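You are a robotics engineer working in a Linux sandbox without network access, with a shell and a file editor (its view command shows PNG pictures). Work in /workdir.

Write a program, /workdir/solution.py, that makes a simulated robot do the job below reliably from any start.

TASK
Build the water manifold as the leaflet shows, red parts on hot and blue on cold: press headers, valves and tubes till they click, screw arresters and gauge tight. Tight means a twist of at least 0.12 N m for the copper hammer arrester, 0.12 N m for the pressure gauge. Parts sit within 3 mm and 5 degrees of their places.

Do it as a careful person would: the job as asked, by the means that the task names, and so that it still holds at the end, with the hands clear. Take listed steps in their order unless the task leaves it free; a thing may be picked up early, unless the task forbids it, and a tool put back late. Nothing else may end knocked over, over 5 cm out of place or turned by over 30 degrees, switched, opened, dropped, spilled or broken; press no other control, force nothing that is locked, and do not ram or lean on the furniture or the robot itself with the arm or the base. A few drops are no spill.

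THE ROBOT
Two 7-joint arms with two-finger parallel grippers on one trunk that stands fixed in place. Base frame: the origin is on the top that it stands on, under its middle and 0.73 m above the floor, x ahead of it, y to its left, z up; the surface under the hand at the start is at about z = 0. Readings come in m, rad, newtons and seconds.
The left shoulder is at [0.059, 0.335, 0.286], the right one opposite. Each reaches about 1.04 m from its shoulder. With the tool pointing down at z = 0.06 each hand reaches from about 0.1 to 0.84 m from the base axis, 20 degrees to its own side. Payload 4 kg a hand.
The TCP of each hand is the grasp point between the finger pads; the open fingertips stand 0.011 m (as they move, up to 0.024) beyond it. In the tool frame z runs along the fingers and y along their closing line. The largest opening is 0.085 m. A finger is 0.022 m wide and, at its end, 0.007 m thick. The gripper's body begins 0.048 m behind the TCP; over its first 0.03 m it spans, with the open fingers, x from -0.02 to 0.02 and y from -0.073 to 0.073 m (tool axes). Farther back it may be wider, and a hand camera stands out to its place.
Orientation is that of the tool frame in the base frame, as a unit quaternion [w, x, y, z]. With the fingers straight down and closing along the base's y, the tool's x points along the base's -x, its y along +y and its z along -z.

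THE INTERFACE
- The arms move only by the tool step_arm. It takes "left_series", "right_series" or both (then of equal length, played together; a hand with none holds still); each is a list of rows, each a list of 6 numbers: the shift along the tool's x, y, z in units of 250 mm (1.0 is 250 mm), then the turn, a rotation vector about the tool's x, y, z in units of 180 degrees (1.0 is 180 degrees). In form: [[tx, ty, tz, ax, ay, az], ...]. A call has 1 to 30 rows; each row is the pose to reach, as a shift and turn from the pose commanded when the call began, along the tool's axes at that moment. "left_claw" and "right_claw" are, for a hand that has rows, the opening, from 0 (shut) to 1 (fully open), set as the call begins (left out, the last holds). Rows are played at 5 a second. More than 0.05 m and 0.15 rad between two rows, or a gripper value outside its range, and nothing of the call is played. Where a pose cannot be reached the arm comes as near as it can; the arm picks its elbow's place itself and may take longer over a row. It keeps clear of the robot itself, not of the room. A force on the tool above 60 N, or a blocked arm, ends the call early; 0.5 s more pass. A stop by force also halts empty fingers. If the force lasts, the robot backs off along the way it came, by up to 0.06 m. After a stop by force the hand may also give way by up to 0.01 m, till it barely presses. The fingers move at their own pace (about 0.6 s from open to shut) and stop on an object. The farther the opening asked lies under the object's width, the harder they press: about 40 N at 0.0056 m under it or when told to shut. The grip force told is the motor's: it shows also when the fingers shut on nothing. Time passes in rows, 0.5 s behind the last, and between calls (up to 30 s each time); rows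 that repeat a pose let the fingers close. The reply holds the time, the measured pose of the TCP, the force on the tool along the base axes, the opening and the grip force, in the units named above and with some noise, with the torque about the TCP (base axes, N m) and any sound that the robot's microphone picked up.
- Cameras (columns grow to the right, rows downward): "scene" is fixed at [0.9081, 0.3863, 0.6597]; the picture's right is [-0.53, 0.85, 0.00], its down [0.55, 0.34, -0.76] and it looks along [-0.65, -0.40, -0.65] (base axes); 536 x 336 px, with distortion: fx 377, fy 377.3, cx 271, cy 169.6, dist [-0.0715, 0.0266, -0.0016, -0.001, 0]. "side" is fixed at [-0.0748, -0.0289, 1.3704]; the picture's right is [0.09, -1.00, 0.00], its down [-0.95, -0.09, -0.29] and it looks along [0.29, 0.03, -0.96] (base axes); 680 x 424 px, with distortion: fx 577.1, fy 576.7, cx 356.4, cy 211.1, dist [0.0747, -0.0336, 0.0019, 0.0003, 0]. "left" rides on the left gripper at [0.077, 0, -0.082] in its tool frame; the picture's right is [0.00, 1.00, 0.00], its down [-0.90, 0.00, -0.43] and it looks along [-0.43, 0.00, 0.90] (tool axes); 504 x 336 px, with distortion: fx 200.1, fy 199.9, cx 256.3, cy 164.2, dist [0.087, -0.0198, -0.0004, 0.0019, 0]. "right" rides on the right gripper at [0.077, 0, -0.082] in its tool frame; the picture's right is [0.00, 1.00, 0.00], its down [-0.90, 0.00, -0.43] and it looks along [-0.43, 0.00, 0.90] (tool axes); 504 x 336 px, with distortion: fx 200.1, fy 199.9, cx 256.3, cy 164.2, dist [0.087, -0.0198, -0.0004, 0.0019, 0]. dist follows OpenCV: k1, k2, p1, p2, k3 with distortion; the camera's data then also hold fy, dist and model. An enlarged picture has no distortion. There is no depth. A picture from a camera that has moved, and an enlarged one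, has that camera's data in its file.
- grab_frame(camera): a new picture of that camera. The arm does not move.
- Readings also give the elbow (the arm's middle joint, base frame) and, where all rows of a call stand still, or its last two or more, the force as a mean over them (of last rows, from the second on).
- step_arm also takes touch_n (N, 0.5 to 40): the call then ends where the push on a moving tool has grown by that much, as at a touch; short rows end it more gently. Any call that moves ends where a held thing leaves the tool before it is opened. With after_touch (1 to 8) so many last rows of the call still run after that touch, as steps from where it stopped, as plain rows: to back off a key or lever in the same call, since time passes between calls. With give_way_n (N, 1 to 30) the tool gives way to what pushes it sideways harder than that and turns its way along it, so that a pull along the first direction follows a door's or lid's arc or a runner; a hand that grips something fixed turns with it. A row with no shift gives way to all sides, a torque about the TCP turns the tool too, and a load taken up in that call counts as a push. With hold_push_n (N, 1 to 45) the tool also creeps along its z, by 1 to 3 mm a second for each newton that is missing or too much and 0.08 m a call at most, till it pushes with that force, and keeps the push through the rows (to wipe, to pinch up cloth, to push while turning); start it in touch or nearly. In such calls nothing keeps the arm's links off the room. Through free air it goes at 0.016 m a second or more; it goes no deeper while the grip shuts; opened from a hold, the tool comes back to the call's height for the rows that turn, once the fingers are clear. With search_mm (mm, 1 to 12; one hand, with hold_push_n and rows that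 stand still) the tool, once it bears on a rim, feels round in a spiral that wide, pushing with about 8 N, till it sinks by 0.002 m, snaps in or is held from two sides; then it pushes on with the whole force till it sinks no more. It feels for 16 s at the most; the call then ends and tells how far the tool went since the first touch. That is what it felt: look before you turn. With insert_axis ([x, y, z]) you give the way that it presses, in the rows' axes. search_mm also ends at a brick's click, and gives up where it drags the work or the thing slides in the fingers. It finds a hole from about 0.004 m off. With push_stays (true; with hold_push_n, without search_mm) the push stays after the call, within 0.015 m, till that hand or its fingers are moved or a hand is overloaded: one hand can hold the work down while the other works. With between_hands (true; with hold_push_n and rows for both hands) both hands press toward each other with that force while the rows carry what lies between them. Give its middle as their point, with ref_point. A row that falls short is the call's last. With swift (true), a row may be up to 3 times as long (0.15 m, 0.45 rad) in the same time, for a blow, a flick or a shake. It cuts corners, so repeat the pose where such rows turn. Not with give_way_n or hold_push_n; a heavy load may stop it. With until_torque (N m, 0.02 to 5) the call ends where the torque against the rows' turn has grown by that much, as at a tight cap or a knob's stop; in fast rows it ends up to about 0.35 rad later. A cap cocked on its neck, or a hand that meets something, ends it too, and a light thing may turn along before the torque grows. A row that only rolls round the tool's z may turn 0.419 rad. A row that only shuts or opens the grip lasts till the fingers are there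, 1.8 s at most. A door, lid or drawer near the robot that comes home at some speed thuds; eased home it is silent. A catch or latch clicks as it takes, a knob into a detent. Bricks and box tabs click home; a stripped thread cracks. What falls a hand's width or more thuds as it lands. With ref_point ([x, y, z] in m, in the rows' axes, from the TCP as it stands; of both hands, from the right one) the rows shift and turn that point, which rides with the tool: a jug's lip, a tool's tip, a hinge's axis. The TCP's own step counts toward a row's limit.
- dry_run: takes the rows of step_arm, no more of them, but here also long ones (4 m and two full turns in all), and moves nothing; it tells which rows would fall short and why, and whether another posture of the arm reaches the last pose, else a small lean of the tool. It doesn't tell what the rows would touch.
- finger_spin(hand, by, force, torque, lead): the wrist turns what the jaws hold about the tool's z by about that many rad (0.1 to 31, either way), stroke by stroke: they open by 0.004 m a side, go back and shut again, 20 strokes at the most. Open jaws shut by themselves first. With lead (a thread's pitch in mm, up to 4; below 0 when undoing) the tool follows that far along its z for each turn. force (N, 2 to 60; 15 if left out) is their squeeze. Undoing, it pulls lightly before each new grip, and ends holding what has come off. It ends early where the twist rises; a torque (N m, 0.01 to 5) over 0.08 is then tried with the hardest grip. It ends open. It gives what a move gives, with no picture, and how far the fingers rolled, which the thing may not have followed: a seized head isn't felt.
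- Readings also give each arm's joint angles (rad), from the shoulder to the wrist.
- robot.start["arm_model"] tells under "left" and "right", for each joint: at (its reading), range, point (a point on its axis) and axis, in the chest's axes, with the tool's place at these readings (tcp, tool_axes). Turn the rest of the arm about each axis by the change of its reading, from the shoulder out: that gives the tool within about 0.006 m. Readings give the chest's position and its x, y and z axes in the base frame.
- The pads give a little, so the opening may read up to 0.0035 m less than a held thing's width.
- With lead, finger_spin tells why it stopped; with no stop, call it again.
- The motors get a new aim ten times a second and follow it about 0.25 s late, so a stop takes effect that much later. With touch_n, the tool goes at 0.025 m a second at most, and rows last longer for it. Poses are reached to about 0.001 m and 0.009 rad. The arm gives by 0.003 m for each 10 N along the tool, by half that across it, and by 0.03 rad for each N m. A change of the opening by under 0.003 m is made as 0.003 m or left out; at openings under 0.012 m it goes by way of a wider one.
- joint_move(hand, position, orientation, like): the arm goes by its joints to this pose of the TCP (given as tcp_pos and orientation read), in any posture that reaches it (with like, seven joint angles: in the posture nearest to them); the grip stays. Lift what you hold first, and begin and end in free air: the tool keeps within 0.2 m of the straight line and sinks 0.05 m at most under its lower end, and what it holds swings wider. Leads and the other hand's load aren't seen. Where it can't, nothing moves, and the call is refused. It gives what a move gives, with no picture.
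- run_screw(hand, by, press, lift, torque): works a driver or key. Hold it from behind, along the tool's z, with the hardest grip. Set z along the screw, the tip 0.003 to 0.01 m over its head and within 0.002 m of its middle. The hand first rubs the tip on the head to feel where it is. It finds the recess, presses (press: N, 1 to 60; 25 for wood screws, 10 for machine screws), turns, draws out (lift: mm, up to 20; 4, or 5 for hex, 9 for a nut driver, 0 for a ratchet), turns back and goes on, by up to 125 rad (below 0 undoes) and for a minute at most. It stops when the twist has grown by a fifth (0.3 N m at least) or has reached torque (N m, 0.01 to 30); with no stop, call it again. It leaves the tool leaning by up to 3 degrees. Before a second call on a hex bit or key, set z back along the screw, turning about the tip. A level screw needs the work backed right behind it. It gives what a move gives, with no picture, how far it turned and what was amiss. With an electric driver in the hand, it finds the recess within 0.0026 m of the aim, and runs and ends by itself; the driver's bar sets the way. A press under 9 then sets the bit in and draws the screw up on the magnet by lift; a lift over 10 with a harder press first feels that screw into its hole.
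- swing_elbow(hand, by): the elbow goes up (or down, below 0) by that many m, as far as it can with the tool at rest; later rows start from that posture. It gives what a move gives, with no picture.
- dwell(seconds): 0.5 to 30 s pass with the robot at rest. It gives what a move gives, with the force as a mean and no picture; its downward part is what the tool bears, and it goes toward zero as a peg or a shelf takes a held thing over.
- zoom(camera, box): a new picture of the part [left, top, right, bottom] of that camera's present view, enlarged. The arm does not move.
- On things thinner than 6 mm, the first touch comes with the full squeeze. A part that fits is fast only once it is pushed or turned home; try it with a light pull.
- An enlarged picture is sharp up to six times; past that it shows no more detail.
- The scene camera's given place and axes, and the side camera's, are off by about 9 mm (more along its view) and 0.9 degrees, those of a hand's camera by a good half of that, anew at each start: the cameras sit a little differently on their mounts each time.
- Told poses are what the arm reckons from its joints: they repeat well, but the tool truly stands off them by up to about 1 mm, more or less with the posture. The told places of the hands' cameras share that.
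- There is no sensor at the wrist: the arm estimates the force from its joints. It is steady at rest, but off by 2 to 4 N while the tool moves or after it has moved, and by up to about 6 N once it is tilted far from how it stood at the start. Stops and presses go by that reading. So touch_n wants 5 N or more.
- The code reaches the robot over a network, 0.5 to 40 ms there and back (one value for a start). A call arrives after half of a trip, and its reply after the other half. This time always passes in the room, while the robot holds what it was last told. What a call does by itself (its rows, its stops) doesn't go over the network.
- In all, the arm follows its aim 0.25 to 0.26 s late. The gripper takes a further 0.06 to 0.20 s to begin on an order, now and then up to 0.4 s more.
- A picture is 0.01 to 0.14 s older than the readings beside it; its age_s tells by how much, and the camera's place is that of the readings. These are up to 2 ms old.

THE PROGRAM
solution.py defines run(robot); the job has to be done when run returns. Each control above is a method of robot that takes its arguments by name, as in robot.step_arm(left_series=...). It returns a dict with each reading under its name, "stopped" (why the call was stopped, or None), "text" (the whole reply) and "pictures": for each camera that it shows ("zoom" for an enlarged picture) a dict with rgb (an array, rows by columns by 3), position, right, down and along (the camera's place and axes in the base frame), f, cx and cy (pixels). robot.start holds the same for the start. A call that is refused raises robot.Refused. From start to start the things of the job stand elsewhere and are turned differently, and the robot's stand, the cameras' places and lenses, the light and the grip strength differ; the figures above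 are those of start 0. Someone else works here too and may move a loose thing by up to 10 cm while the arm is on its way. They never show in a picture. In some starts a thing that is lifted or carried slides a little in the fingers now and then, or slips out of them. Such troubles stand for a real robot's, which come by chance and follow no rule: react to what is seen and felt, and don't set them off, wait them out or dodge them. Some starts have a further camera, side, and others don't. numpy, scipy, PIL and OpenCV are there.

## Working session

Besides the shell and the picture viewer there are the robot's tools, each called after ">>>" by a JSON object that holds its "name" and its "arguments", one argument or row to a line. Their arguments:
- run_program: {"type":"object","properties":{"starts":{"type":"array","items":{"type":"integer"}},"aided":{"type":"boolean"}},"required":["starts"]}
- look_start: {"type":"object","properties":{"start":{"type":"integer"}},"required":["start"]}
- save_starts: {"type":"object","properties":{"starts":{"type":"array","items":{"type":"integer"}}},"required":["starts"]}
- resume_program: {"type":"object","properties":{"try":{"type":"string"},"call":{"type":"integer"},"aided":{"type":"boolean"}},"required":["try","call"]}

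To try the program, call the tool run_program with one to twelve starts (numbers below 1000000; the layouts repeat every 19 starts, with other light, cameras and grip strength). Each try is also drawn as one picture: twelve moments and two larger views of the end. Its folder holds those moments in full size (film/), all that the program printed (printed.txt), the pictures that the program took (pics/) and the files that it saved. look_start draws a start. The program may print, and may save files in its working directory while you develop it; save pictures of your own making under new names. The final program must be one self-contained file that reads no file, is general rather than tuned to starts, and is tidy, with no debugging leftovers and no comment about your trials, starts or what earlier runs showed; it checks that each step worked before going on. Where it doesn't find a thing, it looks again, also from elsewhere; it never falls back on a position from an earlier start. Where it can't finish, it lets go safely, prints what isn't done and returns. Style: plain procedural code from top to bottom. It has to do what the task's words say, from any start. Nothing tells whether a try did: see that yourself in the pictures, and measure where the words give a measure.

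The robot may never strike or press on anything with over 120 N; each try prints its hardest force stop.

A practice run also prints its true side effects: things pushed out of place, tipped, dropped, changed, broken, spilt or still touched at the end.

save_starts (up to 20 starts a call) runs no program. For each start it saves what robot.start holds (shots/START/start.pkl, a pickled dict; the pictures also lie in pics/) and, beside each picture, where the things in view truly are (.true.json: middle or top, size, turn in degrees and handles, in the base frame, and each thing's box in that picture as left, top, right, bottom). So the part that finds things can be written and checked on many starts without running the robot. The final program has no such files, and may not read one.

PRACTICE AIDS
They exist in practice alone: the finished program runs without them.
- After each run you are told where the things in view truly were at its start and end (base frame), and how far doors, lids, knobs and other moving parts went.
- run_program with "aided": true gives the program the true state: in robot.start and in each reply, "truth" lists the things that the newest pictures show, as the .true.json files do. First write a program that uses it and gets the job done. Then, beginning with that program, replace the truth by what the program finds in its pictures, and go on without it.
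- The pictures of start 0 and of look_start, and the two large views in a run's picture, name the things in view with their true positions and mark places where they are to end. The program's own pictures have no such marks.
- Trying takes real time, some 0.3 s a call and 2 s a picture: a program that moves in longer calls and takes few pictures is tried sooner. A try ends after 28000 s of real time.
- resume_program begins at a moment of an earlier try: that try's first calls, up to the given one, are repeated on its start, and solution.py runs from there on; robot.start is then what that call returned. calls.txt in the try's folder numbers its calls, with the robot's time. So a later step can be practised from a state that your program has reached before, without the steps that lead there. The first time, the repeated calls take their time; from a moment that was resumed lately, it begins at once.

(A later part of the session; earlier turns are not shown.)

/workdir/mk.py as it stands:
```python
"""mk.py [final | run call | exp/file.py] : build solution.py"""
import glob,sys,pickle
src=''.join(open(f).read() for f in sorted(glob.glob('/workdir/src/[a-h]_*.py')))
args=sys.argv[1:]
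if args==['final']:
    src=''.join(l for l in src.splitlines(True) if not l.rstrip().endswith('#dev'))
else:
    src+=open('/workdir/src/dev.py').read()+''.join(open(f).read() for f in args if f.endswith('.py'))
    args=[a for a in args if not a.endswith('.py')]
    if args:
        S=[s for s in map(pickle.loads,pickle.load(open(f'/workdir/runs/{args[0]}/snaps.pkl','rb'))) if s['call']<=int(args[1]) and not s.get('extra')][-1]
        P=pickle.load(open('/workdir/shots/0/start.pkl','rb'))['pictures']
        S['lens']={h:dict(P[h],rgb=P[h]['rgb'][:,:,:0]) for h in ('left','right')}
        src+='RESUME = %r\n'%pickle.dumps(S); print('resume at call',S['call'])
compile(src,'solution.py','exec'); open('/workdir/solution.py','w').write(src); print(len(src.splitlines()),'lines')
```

```bash
cd /workdir; grep -v "^ *$" runs/027_start5031/log.txt | grep -v " seat \| touch \|handle\|line up" | head -70 | cut -c1-200; cat tmp/mc1.txt; python mk.py 026_start5012 196
```

```text
 233  812.6 move blue valve place left 0.119 (429.0 496.7 44.9 | -90.0 0.0 180.0) -> (328.4 427.3 52.0 | -180.0 -0.0 0.0)
 238  830.5 measure blue valve 0.939 0.859 (-0.4 0.4 -0.0 | 0.7 -0.0 -0.0) E[0.3 -0.7 -0.0 y-89 t0 z[0, 60]]
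 241  835.8 grip blue valve 38.200 E[0.3 -0.7 -0.0 y-89 t0 z[0, 60]]
 242  837.1 TROUBLE the blue valve slipped in the fingers
 246  851.2 set down blue valve 34.204
 257  870.9 found blue valve 0.718 (434.0 553.3 -0.0 | -42.0 -0.0 -0.0) [  0.85   0.85 952.  ]
 257  870.9 sightings [(np.float64(0.72), False, 'E[0.6 0.1 -0.0 y49 t0 z[0, 60]]')]
 257  870.9 found again blue valve False (434.0 553.3 -0.0 | -42.0 -0.0 -0.0) E[0.6 0.1 -0.0 y49 t0 z[0, 60]]
 257  870.9 move blue valve place left 0.864 (438.6 549.1 44.9 | -132.0 -0.0 -180.0) -> (328.4 427.3 52.0 | -180.0 -0.0 0.0)
 260  877.0 measure blue valve 0.901 0.925 (0.0 -0.3 -0.0 | 2.4 -0.0 0.0) E[0.6 0.0 -0.0 y49 t0 z[0, 60]]
 263  882.3 grip blue valve 38.200 E[0.6 0.0 -0.0 y50 t0 z[0, 60]]
 267  900.0 hold [0.77 0.64 0.56] (-0.0 -0.0 -0.0 | 0.0 -0.0 0.0) E[0.2 -0.4 0.2 y-91 t0 z[91, 151]]
 270  904.7 pressed 30 snap (321.6 427.3 97.2 | 89.7 0.2 -179.8) [-5.1 -2.2 27.4]
 273  908.0 fastened blue valve True E[0.0 -0.3 -0.0 y-91 t0 z[52, 112]]
 273  908.0 move blue valve table left 7.912 (108.6 215.8 26.9 | 160.0 -40.0 180.0) -> (430.0 556.3 12.6 | 10.0 17.0 90.0)
 278  920.6 measure blue valve 0.892 0.925 (-0.3 -0.1 -0.3 | 0.0 0.2 -0.0) E[0.4 -0.5 -0.2 y-110 t90 z[-7, 28]]
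 281  925.1 grip blue valve 38.200 E[0.4 -1.5 -0.2 y-110 t90 z[-7, 28]]
 285  947.9 TROUBLE the left arm was stopped on its way: stopped (left hand): the held thing left the tool; the commanded pose is now the measured one
 296  963.0 found blue valve 0.230 (355.2 182.9 0.0 | 14.5 0.0 -0.0) [  0.53   0.44 533.  ]
 296  963.0 found blue valve 0.762 (401.9 181.8 12.6 | 92.1 -70.5 -90.3) [  0.91   0.85 784.  ]
 296  963.0 sightings [(np.float64(0.23), False, 'E[-10.8 1.5 12.0 y92 t90 z[-4, 40]]'), (np.float64(0.76), True, 'E[-0.2 0.0 0.4 y92 t90 z[-4, 40]]')]
 296  963.0 found again blue valve True (341.9 180.0 12.4 | 92.1 -70.5 89.7) E[-0.2 0.0 0.4 y92 t90 z[-4, 40]]
 296  963.0 move blue valve table left 3.923 (400.5 181.8 27.6 | -178.3 -39.9 180.0) -> (435.0 226.7 0.0 | -80.0 0.0 0.0)
 300  995.6 measure blue valve 0.959 0.931 (0.0 -0.1 0.1 | -0.5 -0.2 0.0) E[-0.0 0.1 0.3 y92 t90 z[-4, 40]]
 303 1000.4 grip blue valve 24.100 E[-0.0 0.1 0.3 y91 t90 z[-4, 40]]
 307 1014.9 set down blue valve 0.141
 309 1017.4 move blue valve place left 0.509 (436.0 220.6 45.0 | 10.0 0.0 180.0) -> (328.2 481.7 52.0 | -180.0 -0.0 0.0)
 314 1023.9 measure blue valve 0.909 0.853 (0.3 -0.4 -0.0 | -0.0 -0.0 -0.0) E[-0.3 0.2 0.0 y-169 t180 z[0, 60]]
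 317 1029.2 grip blue valve 38.200 E[-0.3 -0.8 0.0 y-169 t180 z[0, 60]]
 322 1046.1 hold [0.83 0.73 0.66] (-0.0 0.0 -0.0 | -0.0 0.0 -0.0) E[-0.3 0.3 -0.1 y91 t180 z[91, 151]]
 325 1051.1 pressed 30 thud (321.8 482.2 96.2 | -89.7 -0.1 179.6) [-6.1 -3.  29.3]
 331 1058.7 fingertips -0.651
 332 1060.6 pressed 38 thud (328.4 482.3 135.6 | -89.8 0.1 -179.8) [-7.4 -2.4 37.2]
 334 1063.3 pressed 45 thud (328.6 482.4 135.6 | -89.8 0.1 -179.8) [-8.9 -2.8 44.6]
 336 1065.0 fastened blue valve False E[-0.2 0.1 -0.0 y91 t180 z[52, 112]]
 336 1065.0 move blue valve table left 3.243 (321.8 504.2 97.4 | 90.0 55.0 -180.0) -> (420.2 552.7 12.6 | 30.0 17.0 90.0)
 340 1077.4 measure blue valve 0.891 0.575 (-0.6 -0.9 -0.0 | -1.1 -0.0 -0.0) E[0.3 -0.9 -0.0 y91 t180 z[52, 112]]
 343 1082.3 grip blue valve 38.200 E[0.3 -0.9 -0.0 y91 t180 z[52, 112]]
 347 1098.6 set down blue valve -0.432
 349 1100.9 move blue valve table left 1.664 (447.1 518.0 26.8 | -60.0 40.0 180.0) -> (435.2 526.7 -0.0 | -40.0 0.0 0.0)
 355 1112.1 measure blue valve 0.898 0.869 (-0.5 -0.2 -0.5 | 0.0 0.1 -0.0) E[-0.3 -0.1 -0.2 y30 t90 z[-7, 28]]
 358 1116.4 grip blue valve 38.200 E[0.7 -0.1 -0.2 y30 t90 z[-7, 28]]
 363 1130.6 set down blue valve 0.567
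 365 1133.0 move blue valve place left 0.564 (440.0 522.7 44.9 | 50.0 0.0 180.0) -> (328.0 482.1 52.0 | -180.0 -0.0 0.0)
 370 1145.5 measure blue valve 0.903 0.867 (-0.6 -0.9 -0.0 | -0.5 -0.0 -0.0) E[-0.1 -0.6 -0.0 y51 t0 z[0, 60]]
 373 1150.8 grip blue valve 38.200 E[-0.1 -0.6 -0.0 y51 t1 z[0, 60]]
 377 1164.3 hold [0.78 0.67 0.59] (-0.0 -0.0 0.0 | 0.0 0.0 0.0) E[-0.3 -0.2 -0.2 y-88 t1 z[91, 151]]
 380 1169.2 pressed 30 thud (321.4 482.4 96.7 | -89.8 0.3 179.8) [-6.4 -4.2 28. ]
 386 1176.7 fingertips 0.749
 387 1178.6 pressed 38 snap (329.3 482.9 135.8 | -89.8 0.2 -180.0) [-7.5 -3.2 36.5]
 389 1180.3 fastened blue valve True E[0.1 0.2 -0.0 y-87 t0 z[52, 112]]
 389 1180.3 move blue valve table left 2.952 (455.3 130.7 26.8 | -51.1 -40.0 180.0) -> (464.9 196.7 0.0 | -20.0 0.0 0.0)
 393 1190.8 measure blue valve 0.957 0.960 (0.4 0.1 0.2 | 0.0 -0.0 0.0) E[-0.7 0.2 -0.2 y-141 t90 z[-7, 28]]
 396 1195.5 grip blue valve 38.200 E[-0.7 0.2 -0.2 y-141 t90 z[-7, 28]]
 398 1200.2 TROUBLE the left arm was stopped on its way: stopped (left hand): the held thing left the tool; the commanded pose is now the measured one
 409 1216.4 found blue valve 0.797 (463.6 217.3 12.7 | 39.5 17.0 90.0) [  0.92   0.86 970.  ]
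 409 1216.4 sightings [(np.float64(0.8), False, 'E[0.3 -0.1 -0.2 y-141 t90 z[-7, 28]]')]
 409 1216.4 found again blue valve False (463.6 217.3 12.7 | 39.5 17.0 90.0) E[0.3 -0.1 -0.2 y-141 t90 z[-7, 28]]
 409 1216.4 move blue valve table left 2.452 (498.3 184.5 25.4 | 129.5 -50.0 -180.0) -> (464.9 196.7 0.0 | -40.0 0.0 0.0)
 412 1238.9 measure blue valve 0.942 0.920 (-0.0 -0.0 0.3 | -0.0 -0.2 0.1) E[0.4 -0.3 -0.2 y-141 t90 z[-7, 28]]
 415 1243.1 grip blue valve 38.200 E[1.4 0.7 -0.2 y-141 t90 z[-7, 28]]
 420 1256.2 set down blue valve 0.592
 422 1258.7 move blue valve place left 0.611 (469.7 192.7 45.0 | -130.0 0.0 180.0) -> (328.3 537.2 52.0 | -180.0 -0.0 0.0)
 427 1269.6 measure blue valve 0.920 0.930 (-1.4 -0.0 -0.0 | 1.8 -0.0 0.0) E[-0.2 0.7 0.0 y-129 t180 z[0, 60]]
 430 1274.4 grip blue valve 38.200 E[0.8 -0.3 0.0 y-128 t179 z[0, 60]]
 436 1293.0 hold [0.72 0.64 0.55] (-0.0 0.0 0.0 | 0.0 0.0 0.0) E[-0.5 -0.1 -0.4 y91 t179 z[91, 151]]
 439 1297.9 pressed 30 snap (321.7 536.6 96.7 | 90.3 -0.2 -179.7) [-5.4 -3.7 29.6]
 445 1305.5 fingertips -0.648
 446 1307.5 pressed 38 snap (329.1 537.1 135.7 | 90.2 0.0 179.7) [-7.5 -4.1 37.3]
 448 1310.1 pressed 45 snap (329.0 537.0 135.6 | 90.2 -0.1 179.6) [-7.8 -5.2 44. ]
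15:5 max 7 moves 47 | bhL0 rhL6>! rhL7~! rhR6>! rhL11~ rhL7> rhL3 ggR2 aaR4> aaL1 aaL2> aaL1 bvL10> bvL0 bvL8~ bvL2>! bvL2> bvL1^ bvL3~ bvL2> bvL1 bvL4> bvL0 rvL7~ rvL4> rvR4! rvL4> rvR3! rvL4> rvR4 rvL3> rvL2 rvL3>! rvL2> rvL1^ rvL3~ rvL2> rvL1 btL0 btL0 btL0! btR4> btL1 rtL1 rtL1 rtL0 58s
18:5 max 6 moves 36 rvL16P | bhL0 rhL10 ggL0 aaR5> aaL1 aaL7~ aaL2> aaL1! aaL10~! aaL3> aaL1 bvL8> bvL0 bvL3> bvL1 bvL8~ bvL3> bvL0 rvL7~ rvL7~ rvL3> rvL4 rvL2> rvL2 rvL2> rvL1 btL0! btL0 btL0 btL2> btL0 rtL1 rtL1 rtL0 49s
12:5 max 4 moves 33 | bhL0 rhR1 ggR0 aaR2> aaR0 aaL4> aaL0 bvR4> bvL1 bvL3> bvL0! bvL3> bvL0 bvL3> bvL0 rvL8~ rvL3> rvL1 rvL6~! rvL10~ rvL3> rvR1 rvL4> rvR1 btR0 btR1! btR1 btL3> btL0 rtL0 rtL0 rtL0 53s
13:5 max 4 moves 33 | bhL0 rhL6> rhR2 ggR0 aaR12~ aaR3> aaR0 aaL4> aaL0 bvL7~ bvL2> bvL1 bvL3>! bvL6~! bvL2> bvL0 bvL8~ bvL2> bvL1 rvL6> rvR1 rvL4> rvR1  btR0 btR1 btL1! btL4> btL0 rtL0 rtL0 rtL0 57s
15:6 max 11 moves 48 bvL7> | bhL0 rhL5> rhL3 ggR2! ggR3> ggL1 aaR6> aaL1 aaL3> aaL1 bvL1 bvL8~ bvL2> bvL1 bvL4> bvL1 rvL7~ rvL4> rvR4! rvL4> rvL4 rvL3> rvL2 rvL4> rvL0! rvL5> rvL1 btL0! btL0 btL0 btL2> btL0 rtL1! rtL1 rtL1 rtL6~ rtL2>! rtL2> rtL0! rtL2> rtL1! rtL2> rtL1! rtL9~ rtL2> rtL1 47s
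18:6 max 11 moves 46 rvL16P | bhL0 rhL10 ggL0! ggL5> ggL0 aaR5> aaL1 aaL8> aaL1 bvL8> bvL0 bvL3> bvL1 bvR9>! bvL3> bvL1^ bvL4~ bvL2> bvL1 rvL7~ rvL7~ rvL3> rvL4 rvL2>! rvL7~ rvL2> rvL2 rvL2> rvL0^ rvL3~! rvL12~ rvL2> rvL1! rvL3> rvL0^ rvL4~ rvL2> rvL1 btL0 btL0 btL0 rtL1 rtL1 rtL0 62s
3:6 max 5 moves 37 | bhL0 rhL1! rhL7~ rhL8> rhL0 ggR1 aaR5> aaR0 aaR5> aaR0 bvR4> bvL1 bvL4> bvL0 bvL8~ bvL4>! bvL9~ bvL11> bvL0 rvL9~ rvL2> rvL0 rvR8~ rvR3> rvL1 rvL2>! rvL6~ rvL2>! rvL2> rvL0 btL0 btL0 btL0 rtL3 rtL0 rtL0 75s
4:6 max 7 moves 47 | bhL0 rhL7>! rhL8~ rhR4> rhR0 ggR0 aaR4> aaR0 aaL3> aaL0 bvR6> bvR0 bvR4> bvR1 bvL8~ bvL1> bvL0 rvL3> rvL0 rvL3> rvR1 rvR10~ rvR3>! rvL4> rvR1^ rvL11~ rvL3> rvL0 btL0! btL1! btL0! btL3> btL0 btL3> btL0 btL9~ btR3> btR0! btR10~ btR3> btR0 rtR1 rtL1! rtL0 rtR5> rtL1 69s
resume at call 196
1905 lines
```

>>> {"name": "resume_program", "arguments": {
  "try": "026_start5012",
  "call": 196,
  "aided": true
}}

```text
start 5012: the program ran to its end; ended at 1794 s after 492 calls; force stops 0; side effects: none; picture: runs/028_start5012/film.png
truly, at the start (base frame, m): hot water header middle [0.407, 0.577, 0.015], turned -88.0 degrees; cold water header middle [0.487, 0.407, 0.026], turned -88.0 degrees; copper hammer arrester middle [0.477, 0.676, 0.014], turned -105.0 degrees; copper hammer arrester middle [0.347, 0.234, 0.014], turned -170.0 degrees; pressure gauge middle [0.1, 0.111, 0.024], turned 56.0 degrees; blue handled valve middle [0.143, 0.32, 0.011], turned 165.0 degrees; blue handled valve middle [0.096, 0.221, 0.011], turned -110.0 degrees; blue handled valve middle [0.464, 0.12, 0.011], turned -141.0 degrees; red handled valve middle [0.126, 0.479, 0.011], turned 20.0 degrees; red handled valve middle [0.172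, 0.585, 0.011], turned 72.0 degrees; red handled valve middle [0.097, 0.691, 0.011], turned 25.0 degrees; red tube middle [0.24, 0.742, 0.051], turned -90.0 degrees; red tube middle [0.3, 0.742, 0.051], turned -90.0 degrees; red tube middle [0.36, 0.742, 0.051], turned -90.0 degrees; blue tube middle [0.24, 0.112, 0.051], turned -90.0 degrees; blue tube middle [0.3, 0.112, 0.051], turned -90.0 degrees
truly, at the end (base frame, m): hot water header middle [0.242, 0.427, 0.044], turned -90.0 degrees; cold water header middle [0.328, 0.427, 0.044], turned -90.0 degrees; copper hammer arrester middle [0.242, 0.344, 0.102], turned 3.0 degrees; copper hammer arrester middle [0.328, 0.372, 0.102], turned -145.0 degrees; pressure gauge middle [0.328, 0.317, 0.076], turned -36.0 degrees; blue handled valve middle [0.322, 0.427, 0.082], turned -91.0 degrees; blue handled valve middle [0.322, 0.482, 0.082], turned -89.0 degrees; blue handled valve middle [0.322, 0.537, 0.082], turned -90.0 degrees; red handled valve middle [0.236, 0.454, 0.082], turned -90.0 degrees; red handled valve middle [0.236, 0.399, 0.082], turned -90.0 degrees; red handled valve middle [0.236, 0.509, 0.082], turned -90.0 degrees; red tube middle [0.242, 0.399, 0.139], turned -150.0 degrees; red tube middle [0.242, 0.454, 0.139], turned -60.0 degrees; red tube middle [0.242, 0.509, 0.139], turned -121.0 degrees; blue tube middle [0.328, 0.537, 0.139], turned -31.0 degrees; blue tube middle [0.328, 0.427, 0.139], turned -60.0 degrees
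Trying again: the left arm was stopped on its way: stopped (left hand): the held thing left the tool; the commanded pose is now the measured one
Trying again: no clear way for the right arm
The manifold is built.
```

```bash
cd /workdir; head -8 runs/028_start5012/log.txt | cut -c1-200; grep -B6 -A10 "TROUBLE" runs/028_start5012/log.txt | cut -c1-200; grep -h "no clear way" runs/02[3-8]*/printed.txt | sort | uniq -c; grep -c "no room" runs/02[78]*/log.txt
```

```text
 196  762.1 move blue valve table left 8.280 (160.2 373.4 27.6 | -111.5 -30.0 -180.0) -> (434.8 496.5 -0.0 | 180.0 0.0 0.0)
 196  762.1 no room to open [ 3.369  3.369  3.369 -2.321]
 203  782.4 measure blue valve 0.946 0.939 (0.2 0.1 -0.9 | 0.0 0.2 -0.1) E[-0.6 0.3 -0.2 y159 t90 z[-7, 28]]
 206  787.1 grip blue valve 38.100 E[-0.6 0.3 -0.2 y159 t90 z[-7, 28]]
 213  807.1 set down blue valve 0.495
 215  809.6 move blue valve place left 0.119 (428.5 496.5 44.9 | 90.0 0.0 180.0) -> (327.8 427.8 52.0 | 180.0 -0.0 0.0)
 220  817.4 measure blue valve 0.895 0.919 (-0.1 -0.1 -0.0 | 1.6 0.0 0.0) E[-0.4 -0.6 -0.0 y-89 t0 z[0, 60]]
 223  822.6 grip blue valve 38.100 E[-0.4 -0.6 -0.0 y-89 t0 z[0, 60]]
 287  976.9 touch blue valve (0.1 0.1 1.4 | 0.1 -0.1 0.1)
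 288  978.8 pressed 30 snap (321.6 481.5 96.9 | -89.9 0.1 179.4) [-6.6 -3.3 28.9]
 291  982.4 fastened blue valve True E[-0.3 0.1 -0.0 y-89 t0 z[52, 112]]
 291  982.4 move blue valve table left 3.055 (459.1 125.1 27.5 | 128.2 20.0 180.0) -> (435.0 616.5 -0.0 | 180.0 0.0 0.0)
 295  990.1 measure blue valve 0.922 0.843 (-1.1 -0.3 -0.5 | -0.0 1.0 -0.3) E[-0.3 0.2 -0.2 y-141 t90 z[-7, 28]]
 298  994.4 grip blue valve 38.100 E[-0.3 0.2 -0.2 y-140 t90 z[-7, 28]]
 303 1017.2 TROUBLE the left arm was stopped on its way: stopped (left hand): the held thing left the tool; the commanded pose is now the measured one
 314 1035.0 found blue valve 0.771 (392.3 486.0 12.6 | 118.7 17.0 90.0) [  0.89   0.87 824.  ]
 314 1035.0 sightings [(np.float64(0.77), False, 'E[-0.3 0.7 -0.2 y-61 t90 z[-7, 28]]')]
 314 1035.0 found again blue valve False (392.3 486.0 12.6 | 118.7 17.0 90.0) E[-0.3 0.7 -0.2 y-61 t90 z[-7, 28]]
 314 1035.0 move blue valve table left 2.036 (424.2 510.4 27.6 | 28.7 30.0 180.0) -> (435.0 616.5 -0.0 | 180.0 0.0 0.0)
 317 1046.1 measure blue valve 0.930 0.904 (-0.3 -0.1 0.3 | -0.0 0.1 -0.0) E[0.1 0.7 -0.2 y-61 t90 z[-7, 28]]
 320 1050.7 grip blue valve 38.100 E[0.1 0.7 -0.2 y-61 t90 z[-7, 28]]
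 325 1067.4 set down blue valve 0.428
 327 1070.0 move blue valve place left 0.193 (428.7 616.5 44.9 | 90.0 0.0 180.0) -> (327.9 537.1 52.0 | 180.0 -0.0 0.0)
 332 1078.8 measure blue valve 0.896 0.916 (-0.8 -0.1 -0.0 | 2.0 0.0 0.0) E[-0.5 0.4 -0.0 y91 t180 z[0, 60]]
 335 1084.0 grip blue valve 38.100 E[-0.5 0.4 -0.0 y91 t180 z[0, 60]]
--
 448 1330.0 hold [0.37 0.23 0.45] (0.2 -2.2 1.8 | 5.0 0.6 -7.2) E[-0.5 3.2 -1.1 y-90 t1 z[93, 154]]
 448 1330.0 handle -2 0.396 0.396
 448 1330.0 seat red header 0.933 (-1.1 0.0 -0.0 | 0.0 -0.0 -0.0) E[-0.8 -0.2 -0.5 y-90 t0 z[18, 69]]
 450 1332.8 touch red valve (0.1 2.1 22.5 | 2.2 0.7 -3.9)
 451 1340.6 pressed 12 snap (247.7 393.9 99.7 | 87.5 -3.0 173.2) [ 0.9 -1.1  2.6]
 452 1341.3 searched (-17.8 5.5 5.4 | 2.3 7.1 -1.6)
 453 1343.1 TROUBLE no clear way for the right arm
 454 1344.1 refused right [ 1.37   1.353  0.414  0.033 -0.297  1.677  0.185] [ 1.254  0.463  0.578  0.085 -0.216  1.241  0.963] it found no way there; nothing moved
 454 1344.1 refused right [ 1.37   1.353  0.414  0.033 -0.297  1.677  0.185] [ 1.159  0.486  0.406  0.085 -0.071  1.259  0.854] it found no way there; nothing moved
 454 1344.1 refused right [ 1.37   1.353  0.414  0.033 -0.297  1.677  0.185] [ 1.374  0.733  0.777  0.623 -0.232  0.991  1.288] it found no way there; nothing moved
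 454 1344.1 refused right [ 1.37   1.353  0.414  0.033 -0.297  1.677  0.185] [1.084 0.528 0.252 0.085 0.061 1.301 0.759] it found no way there; nothing moved
 454 1344.1 refused right [ 1.37   1.353  0.414  0.033 -0.297  1.677  0.185] [1.032 0.583 0.117 0.085 0.178 1.362 0.682] it found no way there; nothing moved
 454 1344.1 refused right [ 1.37   1.353  0.414  0.033 -0.297  1.677  0.185] [ 1.057  0.642 -0.295  0.679 -0.099  0.558  1.247] it found no way there; nothing moved
 460 1375.4 set down red valve -2.406
 462 1377.8 move red valve place right 3.271 (200.2 194.2 44.8 | 50.0 8.0 180.0) -> (241.2 399.3 52.0 | 179.9 -0.0 0.0)
 466 1388.4 measure red valve 0.898 0.887 (-0.5 7.3 -0.0 | -6.1 0.0 -0.0) E[-1.1 0.3 0.0 y45 t0 z[0, 60]]
 469 1393.7 grip red valve 38.100 E[-1.1 -0.7 0.0 y44 t1 z[0, 60]]
      1 Trying again: no clear way for the right arm
runs/027_start5031/log.txt:0
runs/028_start5012/log.txt:1
```

```bash
cd /workdir; awk '$1>=425 && $1<=490' runs/028_start5012/log.txt | cut -c1-200; awk '$1>=438 && $1<=461' runs/028_start5012/trace.txt | cut -c1-330
```

```text
 428 1286.2 set down red valve 0.400
 430 1288.8 move red valve place right 3.610 (430.7 221.1 44.8 | 130.0 -8.0 180.0) -> (242.2 399.3 52.0 | 179.9 -0.0 0.0)
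 438 1308.1 measure red valve 0.876 0.898 (0.4 -1.1 -0.0 | 1.0 0.0 0.0) E[-1.4 -0.0 -0.0 y-49 t0 z[0, 60]]
 441 1313.1 grip red valve 38.100 E[-1.4 1.0 -0.0 y-49 t1 z[0, 60]]
 448 1330.0 hold [0.37 0.23 0.45] (0.2 -2.2 1.8 | 5.0 0.6 -7.2) E[-0.5 3.2 -1.1 y-90 t1 z[93, 154]]
 448 1330.0 handle -2 0.396 0.396
 448 1330.0 seat red header 0.933 (-1.1 0.0 -0.0 | 0.0 -0.0 -0.0) E[-0.8 -0.2 -0.5 y-90 t0 z[18, 69]]
 450 1332.8 touch red valve (0.1 2.1 22.5 | 2.2 0.7 -3.9)
 451 1340.6 pressed 12 snap (247.7 393.9 99.7 | 87.5 -3.0 173.2) [ 0.9 -1.1  2.6]
 452 1341.3 searched (-17.8 5.5 5.4 | 2.3 7.1 -1.6)
 453 1343.1 TROUBLE no clear way for the right arm
 454 1344.1 refused right [ 1.37   1.353  0.414  0.033 -0.297  1.677  0.185] [ 1.254  0.463  0.578  0.085 -0.216  1.241  0.963] it found no way there; nothing moved
 454 1344.1 refused right [ 1.37   1.353  0.414  0.033 -0.297  1.677  0.185] [ 1.159  0.486  0.406  0.085 -0.071  1.259  0.854] it found no way there; nothing moved
 454 1344.1 refused right [ 1.37   1.353  0.414  0.033 -0.297  1.677  0.185] [ 1.374  0.733  0.777  0.623 -0.232  0.991  1.288] it found no way there; nothing moved
 454 1344.1 refused right [ 1.37   1.353  0.414  0.033 -0.297  1.677  0.185] [1.084 0.528 0.252 0.085 0.061 1.301 0.759] it found no way there; nothing moved
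 454 1344.1 refused right [ 1.37   1.353  0.414  0.033 -0.297  1.677  0.185] [1.032 0.583 0.117 0.085 0.178 1.362 0.682] it found no way there; nothing moved
 454 1344.1 refused right [ 1.37   1.353  0.414  0.033 -0.297  1.677  0.185] [ 1.057  0.642 -0.295  0.679 -0.099  0.558  1.247] it found no way there; nothing moved
 460 1375.4 set down red valve -2.406
 462 1377.8 move red valve place right 3.271 (200.2 194.2 44.8 | 50.0 8.0 180.0) -> (241.2 399.3 52.0 | 179.9 -0.0 0.0)
 466 1388.4 measure red valve 0.898 0.887 (-0.5 7.3 -0.0 | -6.1 0.0 -0.0) E[-1.1 0.3 0.0 y45 t0 z[0, 60]]
 469 1393.7 grip red valve 38.100 E[-1.1 -0.7 0.0 y44 t1 z[0, 60]]
 473 1411.7 refused right [ 1.382  0.444  0.467  0.783 -0.845  0.348 -1.36 ] [ 1.382  1.206  0.463  0.312 -0.477  1.521 -2.817] it found no way there; nothing moved
 478 1424.6 hold [0.81 0.73 0.6 ] (-0.0 0.0 -0.0 | -0.0 0.0 -0.0) E[-1.2 0.5 0.0 y-90 t1 z[92, 153]]
 478 1424.6 handle 2 0.600 0.600
 478 1424.6 seat red header 0.444 (0.7 0.0 0.0 | 0.0 0.0 0.0) E[-0.0 -0.2 -0.5 y-90 t0 z[18, 69]]
 480 1427.7 touch red valve (0.8 -0.0 1.1 | 0.0 -0.2 0.1)
 481 1429.6 pressed 30 snap (235.0 398.1 95.7 | -90.2 8.7 179.4) [ -1.6 -13.   27.5]
 485 1434.6 fastened red valve True E[-0.3 0.3 0.0 y-90 t0 z[52, 112]]
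 485 1434.6 move red valve table left 3.080 (89.6 588.1 26.9 | 160.0 -40.0 180.0) -> (104.9 587.0 0.0 | 20.0 0.0 0.0)
 438 zoom pic 23
 439 1309.0 step_a r  (430.1 221.7 102.5 | 131.0 -8.0 179.9) F[1.2, 0.2, 1.3] w51.4  
 440 1311.7 step_a r {'touch_n': 8} (429.6 221.5 44.6 | 131.0 -8.0 179.9) F[1.1, 0.9, 1.3] w51.4  
 441 1313.1 step_a r {'right_claw': 0.0} (429.6 221.4 44.9 | 131.0 -8.0 180.0) F[1.3, 0.5, 1.1] w38.1  
 442 1314.2 step_a r  (429.6 221.4 80.2 | 131.0 -8.0 180.0) F[1.7, -0.1, -0.8] w38.1  
 443 1318.7 joint_ r  (429.5 221.1 74.5 | 131.0 -8.0 180.0) F[1.4, -0.5, 0.6] w38.1  
 444 1321.2 joint_ r  (546.1 82.1 341.7 | 85.7 -7.6 -179.4) F[0.5, 1.0, 0.3] w37.4  
 445 1324.7 joint_ r  (91.6 568.4 110.9 | 160.6 -43.1 152.9) F[2.9, 0.1, 0.5] w37.4  
 446 1329.1 joint_ r  (235.9 397.6 150.0 | 89.8 -8.1 179.9) F[1.5, 0.1, 0.7] w37.4  
 447 1330.0 joint_ r  (235.6 397.4 136.3 | 89.9 -8.2 179.9) F[1.5, -0.1, 0.0] w37.4  
 448 zoom pic 24
 449 1331.5 step_a r  (235.0 397.1 128.7 | 87.9 -5.5 -179.9) F[1.6, -0.1, 1.1] w37.4  right hand out of reach, approached as far as the arm can: row 2 (row 2: joint 4 at its end (1 is at the shoulder); short by 0.01 m and 0.087 rad)
 450 1332.8 step_a r {'touch_n': 8} (234.7 395.9 117.8 | 87.1 -4.7 179.6) F[0.8, -0.9, 0.9] w37.4  right hand out of reach, approached as far as the arm can: row 1 (row 1: joint 4 at its end (1 is at the shoulder); short by 0.01 m and 0.035 rad)
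 451 1340.6 step_a r {'hold_push_n': 12, 'search_mm': 4} (247.7 393.9 99.7 | 87.5 -3.0 173.2) F[0.9, -1.1, 2.6] w38.1 stopped in row 7 (right hand): it sank and bears again, or is held from two sides; the commanded pose is now t right hand out of reach, approached as far as the arm can: row 7 (row 7: joint 4 at its end (1 is at 
 452 1341.3 step_a r  (247.7 394.0 99.7 | 87.5 -3.0 173.0) F[0.9, -0.8, 2.4] w38.1  
 453 1343.1 step_a r  (246.8 392.1 124.4 | 87.6 -3.4 172.8) F[1.1, 0.4, 1.4] w38.1  
 454 1344.1 dwell r {'seconds': 0.5} (247.1 392.1 124.5 | 87.6 -3.4 172.8) F[0.9, 0.7, 1.8] w38.1  
 455 1362.7 joint_ r  (375.6 238.4 871.8 | 135.8 -26.0 102.0) F[0.3, -0.7, 0.7] w38.1  
 456 1366.2 joint_ r  (450.1 322.3 445.4 | 159.4 14.6 143.1) F[1.8, -0.4, -0.3] w38.1  
 457 1369.6 joint_ r  (307.2 191.8 74.9 | -135.1 -0.8 -179.8) F[0.8, 0.0, 1.9] w38.1  
 458 1370.8 joint_ r  (197.4 191.4 152.9 | -135.1 -0.8 -179.8) F[0.2, -0.5, 0.0] w38.1  
 459 1371.9 step_a r  (197.3 191.7 102.3 | -135.1 -0.8 -179.8) F[1.3, -0.3, 1.7] w38.1  
 460 1375.4 step_a r {'touch_n': 8} (197.3 191.4 40.9 | -135.1 -0.8 -179.8) F[0.9, -0.3, 2.6] w37.4 stopped in row 3 (right hand): the force on the tool changed by as much as was asked; the commanded pose now l 
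 461 1376.3 step_a r {'right_claw': 0.613} (197.2 191.4 40.8 | -135.1 -0.8 -179.8) F[0.8, 0.1, 2.2] w52.8  
```

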